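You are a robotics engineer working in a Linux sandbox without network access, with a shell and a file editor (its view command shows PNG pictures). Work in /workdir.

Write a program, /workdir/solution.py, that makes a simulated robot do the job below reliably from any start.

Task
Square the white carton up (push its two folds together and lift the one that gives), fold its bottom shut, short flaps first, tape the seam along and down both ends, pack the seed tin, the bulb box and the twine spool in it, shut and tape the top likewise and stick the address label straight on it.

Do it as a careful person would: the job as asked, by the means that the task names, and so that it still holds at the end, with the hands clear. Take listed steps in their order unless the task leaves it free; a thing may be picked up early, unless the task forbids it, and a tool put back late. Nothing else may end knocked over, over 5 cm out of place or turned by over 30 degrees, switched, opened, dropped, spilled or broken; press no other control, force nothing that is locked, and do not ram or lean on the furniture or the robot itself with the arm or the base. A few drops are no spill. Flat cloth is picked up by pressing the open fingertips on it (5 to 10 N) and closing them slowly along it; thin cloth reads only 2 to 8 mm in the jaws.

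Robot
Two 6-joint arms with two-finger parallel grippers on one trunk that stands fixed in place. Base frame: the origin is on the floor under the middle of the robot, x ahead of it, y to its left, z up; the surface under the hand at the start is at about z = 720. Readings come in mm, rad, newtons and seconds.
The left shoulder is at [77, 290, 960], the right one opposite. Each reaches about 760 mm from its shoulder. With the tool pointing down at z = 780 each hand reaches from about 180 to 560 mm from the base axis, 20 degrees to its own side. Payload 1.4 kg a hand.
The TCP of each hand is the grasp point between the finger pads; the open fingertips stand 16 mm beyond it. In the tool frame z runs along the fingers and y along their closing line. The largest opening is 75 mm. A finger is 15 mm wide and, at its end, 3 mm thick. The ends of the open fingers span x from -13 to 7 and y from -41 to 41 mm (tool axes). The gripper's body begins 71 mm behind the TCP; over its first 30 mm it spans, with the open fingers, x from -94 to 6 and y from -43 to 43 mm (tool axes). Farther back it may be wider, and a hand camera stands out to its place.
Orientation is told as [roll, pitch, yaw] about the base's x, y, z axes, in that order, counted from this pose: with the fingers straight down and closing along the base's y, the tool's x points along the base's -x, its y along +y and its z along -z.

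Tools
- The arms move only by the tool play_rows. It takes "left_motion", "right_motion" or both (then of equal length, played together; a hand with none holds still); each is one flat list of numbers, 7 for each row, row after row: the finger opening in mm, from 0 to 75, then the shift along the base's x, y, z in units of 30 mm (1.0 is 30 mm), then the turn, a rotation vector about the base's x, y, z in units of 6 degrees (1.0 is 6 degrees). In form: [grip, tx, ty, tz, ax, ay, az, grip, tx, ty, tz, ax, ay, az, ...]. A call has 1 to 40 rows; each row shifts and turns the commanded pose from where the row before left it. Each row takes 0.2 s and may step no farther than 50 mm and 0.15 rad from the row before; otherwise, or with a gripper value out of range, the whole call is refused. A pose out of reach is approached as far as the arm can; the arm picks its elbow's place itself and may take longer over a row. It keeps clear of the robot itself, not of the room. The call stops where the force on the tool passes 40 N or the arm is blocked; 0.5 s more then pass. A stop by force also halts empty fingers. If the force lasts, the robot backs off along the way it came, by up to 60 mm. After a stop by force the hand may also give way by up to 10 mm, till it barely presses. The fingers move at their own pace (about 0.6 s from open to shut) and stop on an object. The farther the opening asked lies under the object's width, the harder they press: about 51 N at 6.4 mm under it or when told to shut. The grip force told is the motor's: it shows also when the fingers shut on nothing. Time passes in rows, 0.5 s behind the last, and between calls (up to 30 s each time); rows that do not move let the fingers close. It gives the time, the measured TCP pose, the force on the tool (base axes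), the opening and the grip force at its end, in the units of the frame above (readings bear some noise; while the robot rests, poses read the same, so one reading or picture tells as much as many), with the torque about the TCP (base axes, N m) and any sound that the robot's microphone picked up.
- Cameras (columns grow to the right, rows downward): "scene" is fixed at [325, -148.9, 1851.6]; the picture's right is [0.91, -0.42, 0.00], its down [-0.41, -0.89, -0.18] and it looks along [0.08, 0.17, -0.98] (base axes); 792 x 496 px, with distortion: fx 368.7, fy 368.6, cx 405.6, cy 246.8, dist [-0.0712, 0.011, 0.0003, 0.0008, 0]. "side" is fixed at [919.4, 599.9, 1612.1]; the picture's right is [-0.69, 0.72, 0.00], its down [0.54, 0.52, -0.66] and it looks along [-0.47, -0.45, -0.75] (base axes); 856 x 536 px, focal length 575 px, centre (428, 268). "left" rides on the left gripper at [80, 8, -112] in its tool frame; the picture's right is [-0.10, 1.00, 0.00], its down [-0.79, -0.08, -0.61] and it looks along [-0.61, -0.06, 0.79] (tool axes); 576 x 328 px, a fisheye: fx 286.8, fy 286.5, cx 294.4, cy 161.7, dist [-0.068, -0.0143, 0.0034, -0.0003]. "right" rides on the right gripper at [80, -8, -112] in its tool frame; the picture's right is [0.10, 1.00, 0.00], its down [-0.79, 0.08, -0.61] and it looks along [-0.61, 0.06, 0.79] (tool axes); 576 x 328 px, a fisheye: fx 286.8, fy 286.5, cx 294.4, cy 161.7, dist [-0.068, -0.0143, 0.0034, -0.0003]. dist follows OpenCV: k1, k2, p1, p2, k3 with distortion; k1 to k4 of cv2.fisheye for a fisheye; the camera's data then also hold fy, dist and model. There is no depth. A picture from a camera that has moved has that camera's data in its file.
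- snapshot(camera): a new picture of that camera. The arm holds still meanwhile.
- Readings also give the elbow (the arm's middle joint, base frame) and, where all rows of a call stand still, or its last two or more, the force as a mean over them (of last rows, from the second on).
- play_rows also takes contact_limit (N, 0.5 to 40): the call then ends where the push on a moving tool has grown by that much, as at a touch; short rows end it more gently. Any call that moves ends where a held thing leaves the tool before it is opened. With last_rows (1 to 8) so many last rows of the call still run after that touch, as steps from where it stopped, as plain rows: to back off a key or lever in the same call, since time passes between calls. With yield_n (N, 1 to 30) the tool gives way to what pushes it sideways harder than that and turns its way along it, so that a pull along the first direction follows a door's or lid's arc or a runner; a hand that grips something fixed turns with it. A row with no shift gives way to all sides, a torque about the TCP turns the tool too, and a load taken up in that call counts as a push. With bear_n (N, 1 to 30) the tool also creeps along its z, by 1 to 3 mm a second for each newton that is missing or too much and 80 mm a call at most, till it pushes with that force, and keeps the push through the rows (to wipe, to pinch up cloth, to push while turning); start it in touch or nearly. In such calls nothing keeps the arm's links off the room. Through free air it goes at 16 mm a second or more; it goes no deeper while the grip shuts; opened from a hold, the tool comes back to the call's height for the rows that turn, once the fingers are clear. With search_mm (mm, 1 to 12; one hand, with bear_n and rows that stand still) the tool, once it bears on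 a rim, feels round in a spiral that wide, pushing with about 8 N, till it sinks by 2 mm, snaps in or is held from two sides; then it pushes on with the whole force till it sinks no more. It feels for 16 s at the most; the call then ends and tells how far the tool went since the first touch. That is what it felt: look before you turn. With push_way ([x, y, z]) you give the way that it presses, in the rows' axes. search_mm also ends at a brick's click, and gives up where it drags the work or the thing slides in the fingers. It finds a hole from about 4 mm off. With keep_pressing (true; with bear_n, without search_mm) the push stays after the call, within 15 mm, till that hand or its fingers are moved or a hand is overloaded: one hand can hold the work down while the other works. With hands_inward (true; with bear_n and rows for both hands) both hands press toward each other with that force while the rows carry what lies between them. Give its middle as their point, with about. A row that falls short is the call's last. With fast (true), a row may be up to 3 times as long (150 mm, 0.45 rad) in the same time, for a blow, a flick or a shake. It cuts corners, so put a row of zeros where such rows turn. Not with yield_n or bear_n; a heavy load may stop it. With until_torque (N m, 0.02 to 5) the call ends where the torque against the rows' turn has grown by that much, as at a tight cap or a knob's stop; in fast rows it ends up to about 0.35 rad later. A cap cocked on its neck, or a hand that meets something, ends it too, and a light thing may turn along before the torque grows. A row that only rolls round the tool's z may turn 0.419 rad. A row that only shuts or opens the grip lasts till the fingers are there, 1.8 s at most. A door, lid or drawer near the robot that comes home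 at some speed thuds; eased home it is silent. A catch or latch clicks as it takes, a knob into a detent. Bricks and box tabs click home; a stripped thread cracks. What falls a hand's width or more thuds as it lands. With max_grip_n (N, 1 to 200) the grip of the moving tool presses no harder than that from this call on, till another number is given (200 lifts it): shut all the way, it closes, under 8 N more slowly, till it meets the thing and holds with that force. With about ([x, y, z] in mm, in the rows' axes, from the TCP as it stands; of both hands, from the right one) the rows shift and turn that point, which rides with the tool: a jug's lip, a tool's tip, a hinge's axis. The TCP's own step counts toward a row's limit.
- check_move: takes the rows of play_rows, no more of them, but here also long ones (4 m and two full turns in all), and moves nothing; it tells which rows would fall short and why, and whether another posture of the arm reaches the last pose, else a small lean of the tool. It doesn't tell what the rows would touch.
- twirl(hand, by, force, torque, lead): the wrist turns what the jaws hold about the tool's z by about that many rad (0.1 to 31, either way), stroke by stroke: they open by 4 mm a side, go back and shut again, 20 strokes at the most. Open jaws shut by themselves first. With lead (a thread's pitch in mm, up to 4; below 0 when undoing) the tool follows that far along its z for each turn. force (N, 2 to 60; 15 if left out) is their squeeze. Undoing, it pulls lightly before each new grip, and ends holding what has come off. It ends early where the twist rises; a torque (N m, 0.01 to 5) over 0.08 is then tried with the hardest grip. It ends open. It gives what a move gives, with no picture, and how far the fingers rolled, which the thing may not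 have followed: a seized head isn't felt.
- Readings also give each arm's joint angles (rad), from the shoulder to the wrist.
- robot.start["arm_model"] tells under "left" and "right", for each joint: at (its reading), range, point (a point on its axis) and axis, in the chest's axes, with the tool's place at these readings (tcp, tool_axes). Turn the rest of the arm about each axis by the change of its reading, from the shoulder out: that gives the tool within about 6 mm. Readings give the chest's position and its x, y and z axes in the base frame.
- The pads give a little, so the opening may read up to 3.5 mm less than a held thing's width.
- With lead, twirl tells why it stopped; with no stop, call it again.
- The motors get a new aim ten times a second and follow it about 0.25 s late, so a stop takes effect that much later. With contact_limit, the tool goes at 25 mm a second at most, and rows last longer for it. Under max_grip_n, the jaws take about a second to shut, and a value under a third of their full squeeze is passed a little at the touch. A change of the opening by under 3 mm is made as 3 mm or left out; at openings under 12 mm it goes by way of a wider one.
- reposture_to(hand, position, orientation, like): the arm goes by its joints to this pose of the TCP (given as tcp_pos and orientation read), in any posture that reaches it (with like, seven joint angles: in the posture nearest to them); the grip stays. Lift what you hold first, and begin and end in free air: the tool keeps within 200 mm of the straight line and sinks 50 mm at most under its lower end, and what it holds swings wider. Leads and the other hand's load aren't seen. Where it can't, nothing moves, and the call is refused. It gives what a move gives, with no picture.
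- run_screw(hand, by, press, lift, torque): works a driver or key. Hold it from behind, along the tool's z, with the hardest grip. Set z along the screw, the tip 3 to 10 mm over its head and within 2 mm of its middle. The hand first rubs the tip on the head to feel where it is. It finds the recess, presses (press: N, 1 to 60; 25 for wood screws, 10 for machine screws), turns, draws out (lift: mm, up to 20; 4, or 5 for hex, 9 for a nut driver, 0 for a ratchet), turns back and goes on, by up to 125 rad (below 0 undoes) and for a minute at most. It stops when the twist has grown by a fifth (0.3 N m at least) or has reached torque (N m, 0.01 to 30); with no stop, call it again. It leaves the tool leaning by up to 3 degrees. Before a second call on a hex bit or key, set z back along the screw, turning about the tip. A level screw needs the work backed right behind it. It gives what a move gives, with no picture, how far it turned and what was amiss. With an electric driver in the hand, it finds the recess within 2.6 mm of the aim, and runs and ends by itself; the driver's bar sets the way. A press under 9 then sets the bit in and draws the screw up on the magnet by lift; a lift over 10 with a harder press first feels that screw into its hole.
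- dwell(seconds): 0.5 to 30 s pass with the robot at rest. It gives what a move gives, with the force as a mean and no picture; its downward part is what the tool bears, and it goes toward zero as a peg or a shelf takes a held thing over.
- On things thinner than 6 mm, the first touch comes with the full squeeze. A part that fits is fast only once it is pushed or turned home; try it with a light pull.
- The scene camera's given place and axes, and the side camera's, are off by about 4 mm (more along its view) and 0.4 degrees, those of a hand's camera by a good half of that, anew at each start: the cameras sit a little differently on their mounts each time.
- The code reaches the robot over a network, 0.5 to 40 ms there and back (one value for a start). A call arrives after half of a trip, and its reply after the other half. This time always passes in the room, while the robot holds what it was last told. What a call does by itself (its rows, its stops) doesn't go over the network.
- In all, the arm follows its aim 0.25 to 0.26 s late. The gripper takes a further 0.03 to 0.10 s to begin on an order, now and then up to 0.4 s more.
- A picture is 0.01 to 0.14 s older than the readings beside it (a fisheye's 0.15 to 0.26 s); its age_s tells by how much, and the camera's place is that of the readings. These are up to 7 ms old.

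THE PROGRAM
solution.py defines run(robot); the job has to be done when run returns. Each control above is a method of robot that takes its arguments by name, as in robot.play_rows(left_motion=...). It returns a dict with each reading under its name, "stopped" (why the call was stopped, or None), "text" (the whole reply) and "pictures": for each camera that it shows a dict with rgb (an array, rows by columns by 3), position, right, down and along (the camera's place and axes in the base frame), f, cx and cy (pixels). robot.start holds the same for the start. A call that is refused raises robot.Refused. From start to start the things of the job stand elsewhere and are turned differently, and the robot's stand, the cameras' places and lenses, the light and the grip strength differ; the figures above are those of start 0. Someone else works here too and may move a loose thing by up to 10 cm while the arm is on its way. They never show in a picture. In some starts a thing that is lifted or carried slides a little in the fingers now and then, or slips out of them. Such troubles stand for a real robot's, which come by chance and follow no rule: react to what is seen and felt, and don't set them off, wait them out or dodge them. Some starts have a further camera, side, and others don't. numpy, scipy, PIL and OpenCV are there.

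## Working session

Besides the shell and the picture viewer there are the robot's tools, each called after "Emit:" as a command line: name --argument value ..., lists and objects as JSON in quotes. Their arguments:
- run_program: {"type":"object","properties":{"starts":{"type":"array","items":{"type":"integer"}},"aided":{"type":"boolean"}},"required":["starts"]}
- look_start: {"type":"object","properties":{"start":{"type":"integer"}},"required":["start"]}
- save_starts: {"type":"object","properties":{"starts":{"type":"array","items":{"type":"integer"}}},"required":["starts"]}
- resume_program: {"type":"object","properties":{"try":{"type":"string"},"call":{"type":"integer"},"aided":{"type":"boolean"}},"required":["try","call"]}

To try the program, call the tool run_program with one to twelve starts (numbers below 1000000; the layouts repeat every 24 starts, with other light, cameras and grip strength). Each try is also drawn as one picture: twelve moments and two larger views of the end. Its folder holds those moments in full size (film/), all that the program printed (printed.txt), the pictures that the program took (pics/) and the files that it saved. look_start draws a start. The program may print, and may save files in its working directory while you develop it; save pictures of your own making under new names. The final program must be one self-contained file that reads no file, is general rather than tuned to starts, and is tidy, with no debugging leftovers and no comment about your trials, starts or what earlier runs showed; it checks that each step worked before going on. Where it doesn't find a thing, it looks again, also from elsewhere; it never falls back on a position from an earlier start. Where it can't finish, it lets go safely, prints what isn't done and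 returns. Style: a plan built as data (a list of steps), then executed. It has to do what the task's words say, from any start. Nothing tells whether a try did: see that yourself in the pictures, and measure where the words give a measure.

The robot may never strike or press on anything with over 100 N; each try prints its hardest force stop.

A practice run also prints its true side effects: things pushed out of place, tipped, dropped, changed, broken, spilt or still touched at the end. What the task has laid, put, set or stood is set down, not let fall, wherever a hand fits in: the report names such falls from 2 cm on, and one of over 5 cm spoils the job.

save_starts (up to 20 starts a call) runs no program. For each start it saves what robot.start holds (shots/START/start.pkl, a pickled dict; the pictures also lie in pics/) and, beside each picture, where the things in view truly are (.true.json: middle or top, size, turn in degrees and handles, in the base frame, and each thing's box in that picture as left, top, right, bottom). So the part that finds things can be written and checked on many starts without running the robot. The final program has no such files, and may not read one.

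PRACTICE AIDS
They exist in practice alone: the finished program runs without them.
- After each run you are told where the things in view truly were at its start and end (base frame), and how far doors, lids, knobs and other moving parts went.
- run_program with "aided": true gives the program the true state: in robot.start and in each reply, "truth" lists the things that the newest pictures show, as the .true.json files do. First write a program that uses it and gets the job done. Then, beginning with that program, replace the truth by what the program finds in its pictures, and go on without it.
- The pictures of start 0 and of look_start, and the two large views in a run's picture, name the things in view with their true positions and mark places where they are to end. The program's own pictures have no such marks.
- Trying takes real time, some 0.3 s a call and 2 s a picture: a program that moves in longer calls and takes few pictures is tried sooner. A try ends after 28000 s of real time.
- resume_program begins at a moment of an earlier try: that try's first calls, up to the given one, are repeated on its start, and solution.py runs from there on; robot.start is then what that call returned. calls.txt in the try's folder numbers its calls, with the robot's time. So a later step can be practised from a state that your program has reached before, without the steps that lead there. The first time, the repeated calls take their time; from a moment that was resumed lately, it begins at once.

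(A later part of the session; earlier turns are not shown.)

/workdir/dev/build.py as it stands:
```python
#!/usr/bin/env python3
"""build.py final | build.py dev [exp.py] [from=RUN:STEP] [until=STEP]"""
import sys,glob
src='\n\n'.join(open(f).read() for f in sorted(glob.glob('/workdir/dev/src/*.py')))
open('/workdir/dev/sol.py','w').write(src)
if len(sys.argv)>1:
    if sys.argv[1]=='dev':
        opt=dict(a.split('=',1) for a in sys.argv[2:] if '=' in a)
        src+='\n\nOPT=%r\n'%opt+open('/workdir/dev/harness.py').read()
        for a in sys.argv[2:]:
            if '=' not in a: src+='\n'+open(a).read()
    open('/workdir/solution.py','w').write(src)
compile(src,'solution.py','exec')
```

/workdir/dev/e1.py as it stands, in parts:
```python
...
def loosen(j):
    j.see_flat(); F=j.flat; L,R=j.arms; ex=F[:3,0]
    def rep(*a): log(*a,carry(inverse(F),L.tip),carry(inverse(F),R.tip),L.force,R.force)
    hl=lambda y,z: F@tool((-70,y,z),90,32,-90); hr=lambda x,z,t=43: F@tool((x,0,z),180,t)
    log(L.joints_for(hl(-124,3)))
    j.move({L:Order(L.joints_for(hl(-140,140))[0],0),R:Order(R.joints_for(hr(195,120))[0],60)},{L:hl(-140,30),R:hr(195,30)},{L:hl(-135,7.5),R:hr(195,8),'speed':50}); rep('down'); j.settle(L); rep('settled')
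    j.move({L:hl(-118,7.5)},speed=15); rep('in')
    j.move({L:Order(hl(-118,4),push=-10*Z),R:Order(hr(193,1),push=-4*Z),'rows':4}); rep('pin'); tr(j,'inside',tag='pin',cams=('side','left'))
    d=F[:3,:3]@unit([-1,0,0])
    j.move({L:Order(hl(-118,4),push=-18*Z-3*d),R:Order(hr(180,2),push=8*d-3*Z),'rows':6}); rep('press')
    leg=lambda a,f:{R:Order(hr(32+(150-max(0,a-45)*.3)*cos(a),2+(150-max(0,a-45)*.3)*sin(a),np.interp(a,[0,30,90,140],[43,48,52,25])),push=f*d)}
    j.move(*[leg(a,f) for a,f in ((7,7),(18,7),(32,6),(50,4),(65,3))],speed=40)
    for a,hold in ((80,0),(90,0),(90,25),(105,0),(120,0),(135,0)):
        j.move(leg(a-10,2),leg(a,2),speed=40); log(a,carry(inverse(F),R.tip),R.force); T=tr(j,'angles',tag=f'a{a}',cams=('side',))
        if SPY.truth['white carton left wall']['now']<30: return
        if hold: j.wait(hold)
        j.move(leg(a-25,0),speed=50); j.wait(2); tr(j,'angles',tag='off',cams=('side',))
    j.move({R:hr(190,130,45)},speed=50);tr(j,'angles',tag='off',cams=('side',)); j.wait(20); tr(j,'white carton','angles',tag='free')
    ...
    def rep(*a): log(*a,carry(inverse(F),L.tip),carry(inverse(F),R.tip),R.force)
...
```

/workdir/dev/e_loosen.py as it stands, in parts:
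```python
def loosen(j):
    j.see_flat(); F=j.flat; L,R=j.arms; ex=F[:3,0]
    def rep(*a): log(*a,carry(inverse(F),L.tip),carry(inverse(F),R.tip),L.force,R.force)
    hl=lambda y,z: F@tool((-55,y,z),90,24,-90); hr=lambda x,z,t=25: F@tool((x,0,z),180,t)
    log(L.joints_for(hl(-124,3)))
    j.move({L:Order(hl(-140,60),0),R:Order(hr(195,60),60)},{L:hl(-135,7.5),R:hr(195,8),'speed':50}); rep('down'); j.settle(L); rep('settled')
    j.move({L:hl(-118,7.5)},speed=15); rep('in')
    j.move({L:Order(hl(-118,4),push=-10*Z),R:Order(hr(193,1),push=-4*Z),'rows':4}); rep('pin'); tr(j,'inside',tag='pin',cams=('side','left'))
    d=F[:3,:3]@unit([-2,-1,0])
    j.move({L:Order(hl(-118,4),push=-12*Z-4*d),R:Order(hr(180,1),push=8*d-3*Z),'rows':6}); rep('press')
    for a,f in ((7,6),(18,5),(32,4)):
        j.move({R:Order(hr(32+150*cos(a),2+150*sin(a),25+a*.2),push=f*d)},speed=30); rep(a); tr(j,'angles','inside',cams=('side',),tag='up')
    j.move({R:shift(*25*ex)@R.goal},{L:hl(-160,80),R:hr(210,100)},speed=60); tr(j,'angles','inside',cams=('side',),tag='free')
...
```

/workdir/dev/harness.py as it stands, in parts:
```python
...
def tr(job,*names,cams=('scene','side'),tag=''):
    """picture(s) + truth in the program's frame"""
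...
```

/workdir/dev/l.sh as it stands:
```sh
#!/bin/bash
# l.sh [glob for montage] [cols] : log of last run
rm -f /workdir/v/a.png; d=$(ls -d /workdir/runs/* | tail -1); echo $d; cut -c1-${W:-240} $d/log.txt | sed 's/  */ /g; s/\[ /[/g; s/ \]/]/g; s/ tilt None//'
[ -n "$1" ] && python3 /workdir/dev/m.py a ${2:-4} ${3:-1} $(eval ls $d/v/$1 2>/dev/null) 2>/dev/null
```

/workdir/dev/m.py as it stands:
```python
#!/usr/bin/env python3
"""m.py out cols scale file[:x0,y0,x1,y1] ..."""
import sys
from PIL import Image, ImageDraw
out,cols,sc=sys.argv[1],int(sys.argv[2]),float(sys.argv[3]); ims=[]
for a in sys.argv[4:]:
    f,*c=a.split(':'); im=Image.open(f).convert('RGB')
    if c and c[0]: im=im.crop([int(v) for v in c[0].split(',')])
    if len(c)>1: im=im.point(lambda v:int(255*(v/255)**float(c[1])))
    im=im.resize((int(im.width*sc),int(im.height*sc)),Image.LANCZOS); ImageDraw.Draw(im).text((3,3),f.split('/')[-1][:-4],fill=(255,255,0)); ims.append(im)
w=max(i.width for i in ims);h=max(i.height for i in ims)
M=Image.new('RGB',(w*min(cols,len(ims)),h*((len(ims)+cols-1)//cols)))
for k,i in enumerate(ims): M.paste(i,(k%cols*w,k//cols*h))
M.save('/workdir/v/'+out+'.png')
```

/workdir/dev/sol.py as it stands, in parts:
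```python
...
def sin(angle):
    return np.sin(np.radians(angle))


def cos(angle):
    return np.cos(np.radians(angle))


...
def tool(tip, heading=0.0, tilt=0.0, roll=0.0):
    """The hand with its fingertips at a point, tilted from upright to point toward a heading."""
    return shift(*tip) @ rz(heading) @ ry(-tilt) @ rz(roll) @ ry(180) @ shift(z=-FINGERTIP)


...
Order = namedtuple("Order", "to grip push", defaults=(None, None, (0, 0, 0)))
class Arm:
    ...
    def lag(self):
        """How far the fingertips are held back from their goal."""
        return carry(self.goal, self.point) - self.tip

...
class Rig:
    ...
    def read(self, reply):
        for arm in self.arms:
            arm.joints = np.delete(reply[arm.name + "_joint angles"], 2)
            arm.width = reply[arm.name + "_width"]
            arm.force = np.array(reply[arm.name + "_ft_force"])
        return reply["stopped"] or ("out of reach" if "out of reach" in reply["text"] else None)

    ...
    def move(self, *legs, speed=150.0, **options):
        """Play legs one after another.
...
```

Emit:
resume_program --try "025_start9" --call 60 --aided true

```text
start 9: the program ran to its end; ended at 114 s after 12 calls; force stops 0; side effects: gc carton front bottom is still touched; picture: runs/028_start9/film.png
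truly, at the start (base frame, mm): white carton middle [463.0, 48.0, 722.0], turned -80.0 degrees; seed tin middle [467.0, -377.0, 734.0], turned -94.0 degrees; white carton inside top [419.0, 40.0, 798.0], turned -80.0 degrees; bulb box middle [556.0, -482.0, 740.0], turned -179.0 degrees; twine spool middle [499.0, 547.0, 740.0], turned 79.0 degrees; address label middle [635.0, -251.0, 795.0], turned -99.0 degrees; red tape gun middle [598.0, 292.0, 749.0], turned 7.0 degrees
truly, at the end (base frame, mm): white carton middle [535.0, 95.0, 722.0], turned -91.0 degrees; seed tin middle [467.0, -377.0, 734.0], turned -94.0 degrees; white carton inside top [491.0, 96.0, 798.0], turned -91.0 degrees; bulb box middle [556.0, -482.0, 740.0], turned -179.0 degrees; twine spool middle [499.0, 547.0, 740.0], turned 79.0 degrees; address label middle [635.0, -251.0, 795.0], turned -99.0 degrees; white carton front bottom flap middle [446.0, 97.0, 722.0], turned to -0.0 degrees (shut 90.0, open 0.0); white carton left bottom flap middle [451.0, 127.0, 728.0], turned to 0.0 degrees (shut 90.0, open 0.0); white carton left wall middle [536.0, 125.0, 728.0], turned to 2.0 degrees (shut 90.0, open 0.0); white carton back wall middle [533.0, -55.0, 731.0], turned to 178.0 degrees (shut 90.0, open 0.0); white carton back bottom flap middle [444.0, -53.0, 731.0], turned to 0.0 degrees (shut 90.0, open 0.0); white carton right wall middle [532.0, -85.0, 724.0], turned to 2.0 degrees (shut 90.0, open 0.0); white carton back top flap middle [622.0, -56.0, 731.0], turned to 0.0 degrees (shut 90.0, open 0.0); white carton right bottom flap middle [447.0, -84.0, 724.0], turned to -0.0 degrees (shut 90.0, open 0.0); white carton left top flap middle [621.0, 124.0, 728.0], turned to 0.0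 degrees (shut 90.0, open 0.0); white carton front top flap middle [624.0, 93.0, 722.0], turned to 0.0 degrees (shut 90.0, open 0.0)
truly, parts that move: white carton front bottom flap turns from 90 (shut) to 0 (open) degrees: 0 at the start, -0.1 to 0 on the way, -0 at the end; white carton left bottom flap turns from 90 (shut) to 0 (open) degrees: 0 at the start, 0 to 0 on the way, 0 at the end; white carton right wall turns from 90 (shut) to 0 (open) degrees: 2 at the start, 2 to 2 on the way, 2 at the end; white carton back wall turns from 90 (shut) to 0 (open) degrees: 178 at the start, 178 to 178 on the way, 178 at the end; white carton right bottom flap turns from 90 (shut) to 0 (open) degrees: -0 at the start, -0 to -0 on the way, -0 at the end; white carton right top flap turns from 90 (shut) to 0 (open) degrees: -0 at the start, -0 to -0 on the way, -0 at the end; white carton left wall turns from 90 (shut) to 0 (open) degrees: 2 at the start, 2 to 2 on the way, 2 at the end; white carton back bottom flap turns from 90 (shut) to 0 (open) degrees: 0 at the start, 0 to 0 on the way, 0 at the end
```

```bash
cd /workdir; dev/l.sh '{003*,011*,014*}.png' | tail -n +7 | sed -E 's/(bw|rw)=[0-9.]+ ?//g' | cut -c1-120
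```

```text
[66 105s] pin [-70.3 -122.1 3.2] [191.8 -3.7 0.] [-5.3 2.5 15.9] [-2.9 1.5 6.5]
[68 105s] #0 pin | inside [482.9 95.2 799.] yaw -92.0 
[69 107s] press [-68.6 -123.4 1.6] [178.4 -1.9 3.] [-5. 3.9 23.2] [2.7 -8.4 1.6]
[71 114s] 80 [47.7 -0.2 142.] [-5.3 -2.1 0.1]
[72 114s] #1 a80 lw=2 
[72 114s] == end 5
```

```bash
cd /workdir
python3 - <<'E'
p='dev/e1.py'; s=open(p).read()
s=s.replace("hr=lambda x,z,t=43: F@tool((x,0,z),180,t)\n    log","hr=lambda x,z,t=25: F@tool((x,0,z),180,t)\n    log")
a=s.index("    d=F[:3,:3]@unit"); b=s.index("    for a,hold in")
s=s[:a]+'''    d=-ex
    leg=lambda a,f:{R:Order(hr(32+(150-max(0,a-45)*.3)*cos(a),2+(150-max(0,a-45)*.3)*sin(a),np.interp(a,[0,30,90,140],[25,40,50,25])),push=f*d)}
    for f in (9,11,13,8):
        j.move({L:Order(hl(-118,4),push=-18*Z-3*d),R:Order(hr(180,1),push=(f+1)*d-5*Z),'rows':6}); rep('press')
        j.move(leg(7,f),leg(18,f),speed=25); rep('up'); tr(j,'angles','inside',cams=('side',))
        if R.lag@ex<18: break
        j.move({R:hr(200,80)},{R:hr(195,8),'speed':60},{R:Order(hr(193,1),push=-4*Z),'rows':4})
    j.move(*[leg(a,f) for a,f in ((32,6),(50,4),(65,3))],speed=40)
'''+s[b:]
open(p,'w').write(s)
E
python3 dev/build.py dev dev/e1.py from=025_start9:4 until=5
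```

```text
(no output)
```

Emit:
resume_program --try "025_start9" --call 60 --aided true

```text
start 9: the program ran to its end; ended at 153 s after 35 calls; force stops 0; side effects: gc carton front bottom is still touched; picture: runs/029_start9/film.png
truly, at the start (base frame, mm): white carton middle [463.0, 48.0, 722.0], turned -80.0 degrees; seed tin middle [467.0, -377.0, 734.0], turned -94.0 degrees; white carton inside top [419.0, 40.0, 798.0], turned -80.0 degrees; bulb box middle [556.0, -482.0, 740.0], turned -179.0 degrees; twine spool middle [499.0, 547.0, 740.0], turned 79.0 degrees; address label middle [635.0, -251.0, 795.0], turned -99.0 degrees; red tape gun middle [598.0, 292.0, 749.0], turned 7.0 degrees
truly, at the end (base frame, mm): white carton middle [538.0, 105.0, 722.0], turned -88.0 degrees; seed tin middle [467.0, -377.0, 734.0], turned -94.0 degrees; white carton inside top [493.0, 104.0, 799.0], turned -88.0 degrees; bulb box middle [556.0, -482.0, 740.0], turned -179.0 degrees; twine spool middle [499.0, 547.0, 740.0], turned 79.0 degrees; address label middle [635.0, -251.0, 795.0], turned -99.0 degrees; white carton front bottom flap middle [449.0, 102.0, 722.0], turned to -0.1 degrees (shut 90.0, open 0.0); white carton left bottom flap middle [452.0, 140.0, 757.0], turned to 0.0 degrees (shut 90.0, open 0.0); white carton back wall middle [543.0, -31.0, 789.0], turned to 155.2 degrees (shut 90.0, open 0.0); white carton back bottom flap middle [454.0, -34.0, 789.0], turned to 0.0 degrees (shut 90.0, open 0.0); white carton right wall middle [544.0, -69.0, 753.0], turned to 24.8 degrees (shut 90.0, open 0.0); white carton back top flap middle [632.0, -28.0, 789.0], turned to 0.0 degrees (shut 90.0, open 0.0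); white carton left wall middle [537.0, 143.0, 757.0], turned to 24.8 degrees (shut 90.0, open 0.0); white carton right bottom flap middle [459.0, -71.0, 753.0], turned to -0.0 degrees (shut 90.0, open 0.0); white carton right top flap middle [629.0, -65.0, 753.0], turned to -0.0 degrees (shut 90.0, open 0.0); white carton front top flap middle [627.0, 108.0, 722.0], turned to 0.6 degrees (shut 90.0, open 0.0)
truly, parts that move: white carton front bottom flap turns from 90 (shut) to 0 (open) degrees: 0 at the start, -1.3 to 0.4 on the way, -0.1 at the end; white carton left bottom flap turns from 90 (shut) to 0 (open) degrees: 0 at the start, 0 to 0 on the way, 0 at the end; white carton right wall turns from 90 (shut) to 0 (open) degrees: 2 at the start, 2 to 76.5 on the way, 24.8 at the end; white carton back wall turns from 90 (shut) to 0 (open) degrees: 178 at the start, 103.5 to 178 on the way, 155.2 at the end; white carton right bottom flap turns from 90 (shut) to 0 (open) degrees: -0 at the start, -0 to -0 on the way, -0 at the end; white carton right top flap turns from 90 (shut) to 0 (open) degrees: -0 at the start, -0 to -0 on the way, -0 at the end; white carton left wall turns from 90 (shut) to 0 (open) degrees: 2 at the start, 2 to 76.5 on the way, 24.8 at the end; white carton back bottom flap turns from 90 (shut) to 0 (open) degrees: 0 at the start, 0 to 0 on the way, 0 at the end
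```

```bash
cd /workdir; dev/l.sh '*{a90,a135,free}_side.png' | tail -n +7 | sed -E 's/(bw|rw)=[0-9.]+ ?//g' | cut -c1-120
```

```text
[70 108s] pin [-69.7 -121.7 2.4] [192.9 -4.4 -1.2] [-6.6 2.3 15.7] [-1.4 -1.3 6.]
[72 108s] #0 pin | inside [483.9 95.2 799.] yaw -92.0 
[73 110s] press [-67.6 -122.9 2.1] [180.4 -2.2 0.6] [-7. 5.5 23.6] [-6.1 -12.5 5.3]
[74 113s] up [-68.2 -121.9 1.5] [125. -9.4 56.6] [-6. 5.1 24.] [4. 1.6 -1.4]
[75 113s] #1 lw=2 | inside [484.9 97.2 798.] yaw -91.0 
[77 119s] press [-68.2 -121.9 1.6] [177.6 -1.6 0.3] [-5.1 4.9 23.7] [-7.2 -12.6 5.2]
[78 121s] up [-68.6 -121.3 1.4] [114.9 -13.4 58.2] [-5.4 4.6 23.] [3.9 1.1 -2.3]
[79 121s] #2 lw=2 | inside [485.9 99.2 798.] yaw -90.0 
[81 127s] press [-69. -121.5 1.4] [173.3 -2.5 0.3] [-4.9 5.3 23.4] [-7.3 -13.9 5.3]
[82 130s] up [-71.4 -120.4 1.5] [154.9 0.4 54.2] [-3.7 5.9 21.8] [5.1 -9. -0.5]
[83 130s] #3 lw=22 | inside [486.9 105.2 799.] yaw -88.0 
[85 136s] press [-70.9 -119.8 1.9] [169.4 -1.4 0.1] [-5. 5.2 22.9] [-5.3 -8.4 5.8]
[86 139s] up [-71. -119.7 2.] [159.2 -4.1 46.9] [-5.3 5.8 23.4] [5. -3.8 -2.3]
[87 139s] #4 lw=18.6 | inside [486.9 105.2 799.] yaw -88.0 
[89 145s] 80 [55.2 -1.8 144.3] [-7. -5.4 2.7]
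[90 145s] #5 a80 fb=-1.3 ft=0.6 lw=76.5 
[93 150s] #6 off ft=0.6 lw=24.8 
[94 153s] 90 [24.2 1.9 146.6] [-7.5 -2. -0.8]
[95 153s] #7 a90 ft=0.6 lw=24.8 
[95 153s] == end 5
```

```bash
cd /workdir && ls dev dev/src runs | head -100
```

```text
dev:
build.py
cam.py
e1.py
e2.py
e_loosen.py
fiterr.py
fiterr2.py
fitkp.py
gunsearch.py
harness.py
kin.py
kin0.py
l.sh
lay.py
m.py
pnp.py
pnp2.py
probe_calib.py
sol.py
sq_ok.py
src
t_flat.py
views.py

dev/src:
00_head.py
10_camera.py
20_arm.py
30_flat.py
50_job.py

runs:
003_start0
004_start0
005_start0
005_start14
005_start9
006_start0
006_start13
006_start7
007_start9
008_start9
009_start9
010_start9
011_start9
012_start9
013_start9
014_start9
015_start9
016_start9
017_start9
018_start9
019_start9
020_start9
021_start9
022_start9
023_start9
024_start9
025_start9
026_start9
027_start9
028_start9
029_start9
```

```bash
cd /workdir && cat dev/src/00_head.py dev/src/10_camera.py dev/src/20_arm.py
```

```text
"""Set up a flat carton, pack it, tape it shut and label it, with two soft-jointed arms.

Lengths are in mm and angles in degrees (joint angles in rad). A pose is a 4 x 4 matrix.
"""
import time
from collections import namedtuple

import cv2
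import numpy as np
from scipy import ndimage
from scipy.optimize import least_squares
from scipy.spatial.transform import Rotation

TABLE = 720.0
X, Y, Z = np.eye(3)
inverse = np.linalg.inv
norm = np.linalg.norm


class Failed(Exception):
    """A step did not work."""


# ---------------------------------------------------------------- geometry

def unit(vector):
    vector = np.asarray(vector, float)
    return vector / (norm(vector, axis=-1, keepdims=True) + 1e-12)


def wrap(angle, period=360.0):
    return (angle + period / 2) % period - period / 2


def sin(angle):
    return np.sin(np.radians(angle))


def cos(angle):
    return np.cos(np.radians(angle))


def bearing(vector):
    return np.degrees(np.arctan2(vector[1], vector[0]))


def shift(x=0.0, y=0.0, z=0.0):
    pose = np.eye(4)
    pose[:3, 3] = x, y, z
    return pose


def rx(angle):
    c, s = cos(angle), sin(angle)
    return np.array([[1, 0, 0, 0], [0, c, -s, 0], [0, s, c, 0], [0, 0, 0, 1.0]])


def ry(angle):
    c, s = cos(angle), sin(angle)
    return np.array([[c, 0, s, 0], [0, 1, 0, 0], [-s, 0, c, 0], [0, 0, 0, 1.0]])


def rz(angle):
    c, s = cos(angle), sin(angle)
    return np.array([[c, -s, 0, 0], [s, c, 0, 0], [0, 0, 1, 0], [0, 0, 0, 1.0]])


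def twist(six):
    """The pose made of a shift and a rotation vector."""
    pose = shift(*six[:3])
    pose[:3, :3] = cv2.Rodrigues(np.radians(np.asarray(six[3:], float)))[0]
    return pose


def nudged(pose, six):
    """The pose shifted, and turned about its own origin, in the base's axes."""
    result = shift(*(pose[:3, 3] + six[:3]))
    result[:3, :3] = twist(six)[:3, :3] @ pose[:3, :3]
    return result


def difference(start, end):
    """The six numbers that nudge one pose onto the other."""
    turn = Rotation.from_matrix(end[:3, :3] @ start[:3, :3].T).as_rotvec(degrees=True)
    return np.r_[end[:3, 3] - start[:3, 3], turn]


def carry(pose, points):
    return np.asarray(points, float) @ pose[:3, :3].T + pose[:3, 3]


def on_table(x, y, yaw):
    return shift(x, y, TABLE) @ rz(yaw)
# ---------------------------------------------------------------- pictures

class Picture:
    """An image together with its camera's lens and pose."""

    def __init__(self, data, pose=None):
        self.rgb = np.asarray(data["rgb"], np.uint8)
        self.grey = cv2.GaussianBlur(self.rgb.astype(np.float32).mean(2), (0, 0), 0.7)
        self.focal = np.array([data["f"], data.get("fy", data["f"])])
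        self.centre = np.array([data["cx"], data["cy"]])
        self.fisheye = data.get("model") == "fisheye"
        self.dist = np.r_[data.get("dist", []), np.zeros(5)]
        self.usable = np.ones(self.grey.shape, np.uint8)
        if pose is None:
            pose = np.eye(4)
            pose[:3] = np.stack([data[key] for key in ("right", "down", "along", "position")], 1)
        self.pose = pose

    def project(self, points, pose=None):
        x, y, z = np.moveaxis(carry(inverse(self.pose if pose is None else pose), points), -1, 0)
        k = self.dist
        if self.fisheye:
            radius = np.maximum(np.hypot(x, y), 1e-9)
            angle = np.minimum(np.arctan2(radius, z), 1.6)
            gain = angle * np.polyval([k[3], k[2], k[1], k[0], 1], angle ** 2) / radius
            u, v = x * gain, y * gain
        else:
            x, y = x / np.maximum(z, 1), y / np.maximum(z, 1)
            r2 = x * x + y * y
            gain = np.polyval([k[4], k[1], k[0], 1], r2)
            u = x * gain + 2 * k[2] * x * y + k[3] * (r2 + 2 * x * x)
            v = y * gain + 2 * k[3] * x * y + k[2] * (r2 + 2 * y * y)
        return np.stack([u, v], -1) * self.focal + self.centre

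    def colours(self, points):
        """The colours seen at a grid of points; black where the picture has none."""
        pixels = self.project(points).astype(np.float32)
        seen = cv2.remap(self.usable, pixels, None, cv2.INTER_NEAREST)
        return cv2.remap(self.rgb, pixels, None, cv2.INTER_LINEAR) * seen[..., None]

    def profiles(self, points, along, outward, reach, pose=None, image=None):
        """Brightness across edges, in quarter-pixel steps, with its pixels and normals."""
        middle = self.project(points, pose)
        tangent = unit(self.project(points + along, pose) - middle)
        normal = tangent[:, ::-1] * [1, -1]
        normal *= np.sign(((self.project(points + outward, pose) - middle) * normal).sum(1))[:, None]
        pixels = middle[:, None] + normal[:, None] * np.arange(-reach, reach + 0.01, 0.25)[:, None]
        image = self.grey if image is None else image
        values = np.mean([read_at(image, pixels + step * tangent[:, None]) for step in (-2.4, -0.8, 0.8, 2.4)], 0)
        return values, pixels, normal, read_at(self.usable, pixels, 0).min(1) > 0


def read_at(image, pixels, order=1):
    return ndimage.map_coordinates(image, [pixels[..., 1], pixels[..., 0]], order=order)


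def grid(pose, xs, ys):
    """Points in the pose's xy plane, as rows along x."""
    x, y = np.meshgrid(xs, ys)
    return carry(pose, np.stack([x, y, np.zeros_like(x)], -1))
# ---------------------------------------------------------------- arms

JOINT_LOW = np.array([-2.583, -1.536, 0.035, -1.536, 0.035, -2.059])
JOINT_HIGH = np.array([3.019, 2.059, 3.054, 1.536, 3.107, 2.059])
UPPER_ARM, FOREARM, ELBOW_KINK = 264.0, np.hypot(245, 60), np.arctan2(60, 245)
FLANGE = shift(166.3, 0, -44) @ ry(90)
STIFFNESS = np.array([80.0, 80, 80, 10, 10, 10])          # of the motors, N m / rad
GIVE = np.radians([0.07, 0.07, 0.08, 0.55, 0.55, 0.55])   # behind the motors, rad / N m
BACKLASH = np.radians([0.15, 0, 0, 0, 0.1, 0.12])
FRICTION = np.radians([0.33, 1.35, 1.1, 1.35, 1.1, 0.75])  # how far each joint stays behind its command
LEAD = np.array([0, 0, 0, 0.7, 0.4, 0.4])                 # rows by which the wrist trails the other joints
FINGERTIP = 16.0
PARKED = np.array([-1.0, -0.25, 1.95, 0.95, 1.57, 0.0])


def tool(tip, heading=0.0, tilt=0.0, roll=0.0):
    """The hand with its fingertips at a point, tilted from upright to point toward a heading."""
    return shift(*tip) @ rz(heading) @ ry(-tilt) @ rz(roll) @ ry(180) @ shift(z=-FINGERTIP)


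# What an arm does in one leg: where to (a pose or joint angles), the finger opening, the push at the end.
Order = namedtuple("Order", "to grip push", defaults=(None, None, (0, 0, 0)))


class Arm:
    """One arm: its kinematics, its errors as calibrated, and what it was last told."""

    def __init__(self, name, side):
        self.name, self.side = name, side
        self.base = np.array([60, 300 * side, 960.0])
        self.mount = shift(79.55, 7.75 * side, -112) @ rz(5.6 * side) @ ry(-37.8) @ rz(90)
        self.errors = np.zeros(15)      # joint zeros, the base's place, the camera's mount
        self.friction = FRICTION
        self.droop = np.radians([0.0, 0.15, 0.25, 0.0, 0.0, 0.0])
        self.load = (0.0, np.zeros(3))  # weight in N and its place in the tool frame
        self.point = Z * FINGERTIP      # where pushes act, in the tool frame
        self.push = np.zeros(3)
        self.grip = 75.0
        self.way = np.zeros(6)          # the direction in which each joint last moved
        self.aim = self.sent = self.joints = self.width = self.force = None

    def links(self, q):
        """The frames of the six joints and of the tool."""
        a, s = np.degrees(q), self.side
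        frames = [shift(*self.base) @ rz(-s * a[0])]
        for step in (shift(20) @ ry(a[1]), shift(z=UPPER_ARM) @ ry(a[2] - 90), shift(245, 0, 60) @ ry(a[3]),
                     shift(74) @ rz(s * (a[4] - 90)), rx(-s * a[5]), FLANGE):
            frames.append(frames[-1] @ step)
        return frames

    def solve(self, pose):
        """Nominal joint angles for a pose, and their margin to the limits (negative: out of reach)."""
        wrist = carry(pose, [-44, 0, -166.3]) - self.base
        yaw = bearing(wrist)
        fingers = (rz(-yaw) @ pose)[:3, 2]
        pitch = np.radians(wrap(bearing([fingers[0], -fingers[2]]) - 60) + 60)
        swing = np.arcsin(np.clip(fingers[1], -1, 1))
        out, up = norm(wrist[:2]) - 20 - 74 * np.cos(pitch), wrist[2] + 74 * np.sin(pitch)
        bend = (out ** 2 + up ** 2 - UPPER_ARM ** 2 - FOREARM ** 2) / (2 * UPPER_ARM * FOREARM)
        elbow = np.arccos(np.clip(bend, -1, 0.995))
        shoulder = np.arctan2(out, up) - np.arctan2(FOREARM * np.sin(elbow), UPPER_ARM + FOREARM * np.cos(elbow))
        rest = (rz(yaw) @ ry(np.degrees(pitch)) @ rz(np.degrees(swing))).T @ pose @ ry(-90)
        q = np.array([-self.side * np.radians(yaw), shoulder, elbow + ELBOW_KINK,
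                      pitch + np.pi / 2 - shoulder - elbow - ELBOW_KINK, np.pi / 2 + self.side * swing,
                      -self.side * np.arctan2(rest[2, 1], rest[1, 1])])
        return q, min((q - JOINT_LOW).min(), (JOINT_HIGH - q).min(), 2 * (0.98 - bend))

    def jacobian(self, frames, point):
        """How a point of the tool moves with each joint, in m / rad."""
        axes = np.array([-self.side * frames[0][:3, 2], frames[1][:3, 1], frames[2][:3, 1], frames[3][:3, 1],
                         self.side * frames[4][:3, 2], -self.side * frames[5][:3, 0]])
        return np.cross(axes, point - np.array([frame[:3, 3] for frame in frames[:6]])) / 1000

    def load_torque(self, frames):
        return -self.load[0] * self.jacobian(frames, carry(frames[6], self.load[1]))[:, 2]

    def sag(self, q):
        """How far gravity bends each joint beyond its motor's reading."""
        frames = self.links(q)
        torque = self.load_torque(frames)
        for weight, link, place in ((12, 2, (0, 0, 0)), (6, 3, (0, 0, 0)), (5, 4, (0, 0, 0)), (7, 6, (-40, 0, -105))):
            torque[:link] -= weight * self.jacobian(frames, carry(frames[link], place))[:link, 2]
        return torque * GIVE

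    def true_pose(self, bent, errors=None):
        errors = self.errors if errors is None else errors
        return shift(*errors[6:9]) @ self.links(bent + np.radians(errors[:6]))[6]

    def camera_pose(self, bent, errors=None):
        errors = self.errors if errors is None else errors
        return self.true_pose(bent, errors) @ nudged(self.mount, errors[9:15])

    def joints_for(self, pose):
        """The motor angles that truly bring the tool to a pose, and their margin."""
        q, margin = self.solve(shift(*-self.errors[6:9]) @ pose)
        q = q - np.radians(self.errors[:6]) - self.sag(q)
        return q, min(margin + 0.1, (q - JOINT_LOW).min(), (JOINT_HIGH - q).min(), q[2] - ELBOW_KINK - 0.2)

    @property
    def bent(self):
        return self.joints + self.sag(self.joints) - BACKLASH * self.way

    @property
    def pose(self):
        """Where the tool is."""
        return self.true_pose(self.bent)

    @property
    def goal(self):
        """Where the tool was last sent."""
        return self.true_pose(self.aim + self.sag(self.aim))

    @property
    def tip(self):
        return carry(self.pose, self.point)

    @property
    def lag(self):
        """How far the fingertips are held back from their goal."""
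        return carry(self.goal, self.point) - self.tip

    def leg(self, start, target, count):
        """Joint angles along a straight leg to a pose, or to other joint angles."""
        parts = np.arange(1, count + 1) / count
        if target.ndim == 1:
            return [start + (target - start) * part for part in parts]
        origin = self.true_pose(start + self.sag(start))
        whole = difference(origin, target)
        path = [self.joints_for(nudged(origin, whole * part)) for part in parts]
        if min(margin for _, margin in path) < -0.12:
            raise Failed(f"the {self.name} hand cannot reach {target[:3, 3].round()}")
        return [q for q, _ in path]

    def command(self, q, way, push):
        """The pose to ask for so that the joints, against friction and load, come to q and give a push."""
        frames = self.links(q)
        torque = self.jacobian(frames, carry(frames[6], self.point)) @ push - self.load_torque(frames)
        q = q + self.friction * way - self.droop + torque / STIFFNESS
        return self.links(np.clip(q, JOINT_LOW + 0.01, JOINT_HIGH - 0.01))[6]

    def follow(self, order, count):
        """Commands for one leg; the first only takes up the friction."""
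        path = np.array([self.aim] + self.leg(self.aim, self.aim if order.to is None else order.to, count))
        pushes = np.linspace(self.push, self.push if order.to is None else order.push, count + 1)
        steps = np.diff(path, axis=0)
        commands = []
        for q, came, goes, push in zip(path, [steps[0], *steps], [0, *steps[1:], 0], pushes):
            self.way = np.clip(self.way + came / np.radians(0.15), -1, 1)
            commands.append(self.command(q + LEAD * goes, self.way, push))
        self.aim, self.push = path[-1], pushes[-1]
        self.grip = self.grip if order.grip is None else float(order.grip)
        return commands

    def learn(self):
        """Correct the friction figures by what the joints lack of their aim, and set out for the rest."""
        lack = np.clip(self.aim - self.joints, -0.015, 0.015)
        lack *= abs(lack) > 0.0015
        self.friction = np.clip(self.friction + lack * self.way / 2, 0.4 * FRICTION, 1.6 * FRICTION)
        self.droop = np.clip(self.droop - lack * abs(self.way) / 2, -0.012, 0.015)
        self.way = np.where(lack, np.sign(lack), self.way)

    def duration(self, order, speed):
        """The rows that a leg needs."""
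        rows = 0 if order.grip is None else abs(order.grip - self.grip) / 25
        if order.to is not None:
            whole = difference(self.goal, order.to if order.to.ndim == 2 else self.true_pose(order.to))
            rows = max(rows, max(norm(whole[:3]), 3 * norm(whole[3:])) / (0.2 * speed))
        return int(np.ceil(rows))


class Rig:
    """Both arms and the cameras."""

    def __init__(self, robot):
        self.robot = robot
        self.left, self.right = self.arms = Arm("left", 1), Arm("right", -1)
        self.read(robot.start)
        for arm in self.arms:
            arm.aim, arm.sent = arm.joints, arm.links(arm.joints)[6]

    def read(self, reply):
        for arm in self.arms:
            arm.joints = np.delete(reply[arm.name + "_joint angles"], 2)
            arm.width = reply[arm.name + "_width"]
            arm.force = np.array(reply[arm.name + "_ft_force"])
        return reply["stopped"] or ("out of reach" if "out of reach" in reply["text"] else None)

    def wait(self, seconds=0.5):
        self.read(self.robot.dwell(seconds=seconds))

    def anchor(self, arm, q):
        """Send the arm to joint angles by an absolute order, so that its command is known."""
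        pose = arm.links(q)[6]
        angles = Rotation.from_matrix((pose @ ry(180))[:3, :3]).as_euler("xyz")
        self.read(self.robot.reposture_to(hand=arm.name, position=pose[:3, 3].tolist(), orientation=angles.tolist(),
                                          like=np.insert(q, 2, 0).tolist()))
        arm.aim, arm.sent, arm.way, arm.push = q, pose, np.zeros(6), np.zeros(3)

    def move(self, *legs, speed=150.0, **options):
        """Play legs one after another.

        A leg maps arms to an Order or just its target, and may set its own "speed" in mm/s or least "rows".
        """
        moving = [arm for arm in self.arms if any(arm in leg for leg in legs)]
        rows = [row for leg in legs for row in self.rows(moving, leg, leg.get("speed", speed))]
        for first in range(0, len(rows), 40):
            motions = {arm.name + "_motion": [float(v) for row in rows[first:first + 40] for v in row[i]]
                       for i, arm in enumerate(moving)}
            stopped = self.read(self.robot.play_rows(**motions, **options))
            if stopped:
                for arm in moving:
                    self.anchor(arm, arm.joints)
                raise Failed(f"a move was stopped ({stopped})")

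    @staticmethod
    def rows(moving, leg, speed):
        """The rows of one leg, with the arms' aims brought up to date."""
        orders = [leg.get(arm, Order()) for arm in moving]
        orders = [order if isinstance(order, Order) else Order(order) for order in orders]
        count = max(leg.get("rows", 1), *(arm.duration(order, speed) for arm, order in zip(moving, orders)))
        rows = []
        for index, poses in enumerate(zip(*(arm.follow(order, count) for arm, order in zip(moving, orders)))):
            steps = np.array([difference(arm.sent, pose) for arm, pose in zip(moving, poses)])
            size = max(norm(steps[:, :3], axis=1).max() / 49, norm(steps[:, 3:], axis=1).max() / 8.5)
            if index or size > 0.15:
                parts = int(size) + 1
                rows += [[np.r_[arm.grip, step[:3] / 30, step[3:] / 6]
                          for arm, step in zip(moving, steps / parts)]] * parts
                for arm, pose in zip(moving, poses):
                    arm.sent = pose
        return rows

    def settle(self, *arms, within=1.2):
        """Bring hands that hang in free air closer to their goals."""
        for _ in range(4):
            off = [arm for arm in arms if norm(arm.lag) > within]
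            if off:
                self.wait()
                for arm in off:
                    arm.learn()
                self.move({arm: Order() for arm in off})

    def scene(self):
        return Picture(self.robot.snapshot(camera="scene")["pictures"]["scene"])

    def glance(self, *arms):
        """Pictures from hand cameras, once the arms have come to rest."""
        self.wait()
        return [Picture(self.robot.snapshot(camera=arm.name)["pictures"][arm.name], arm.camera_pose(arm.bent))
                for arm in arms]
```

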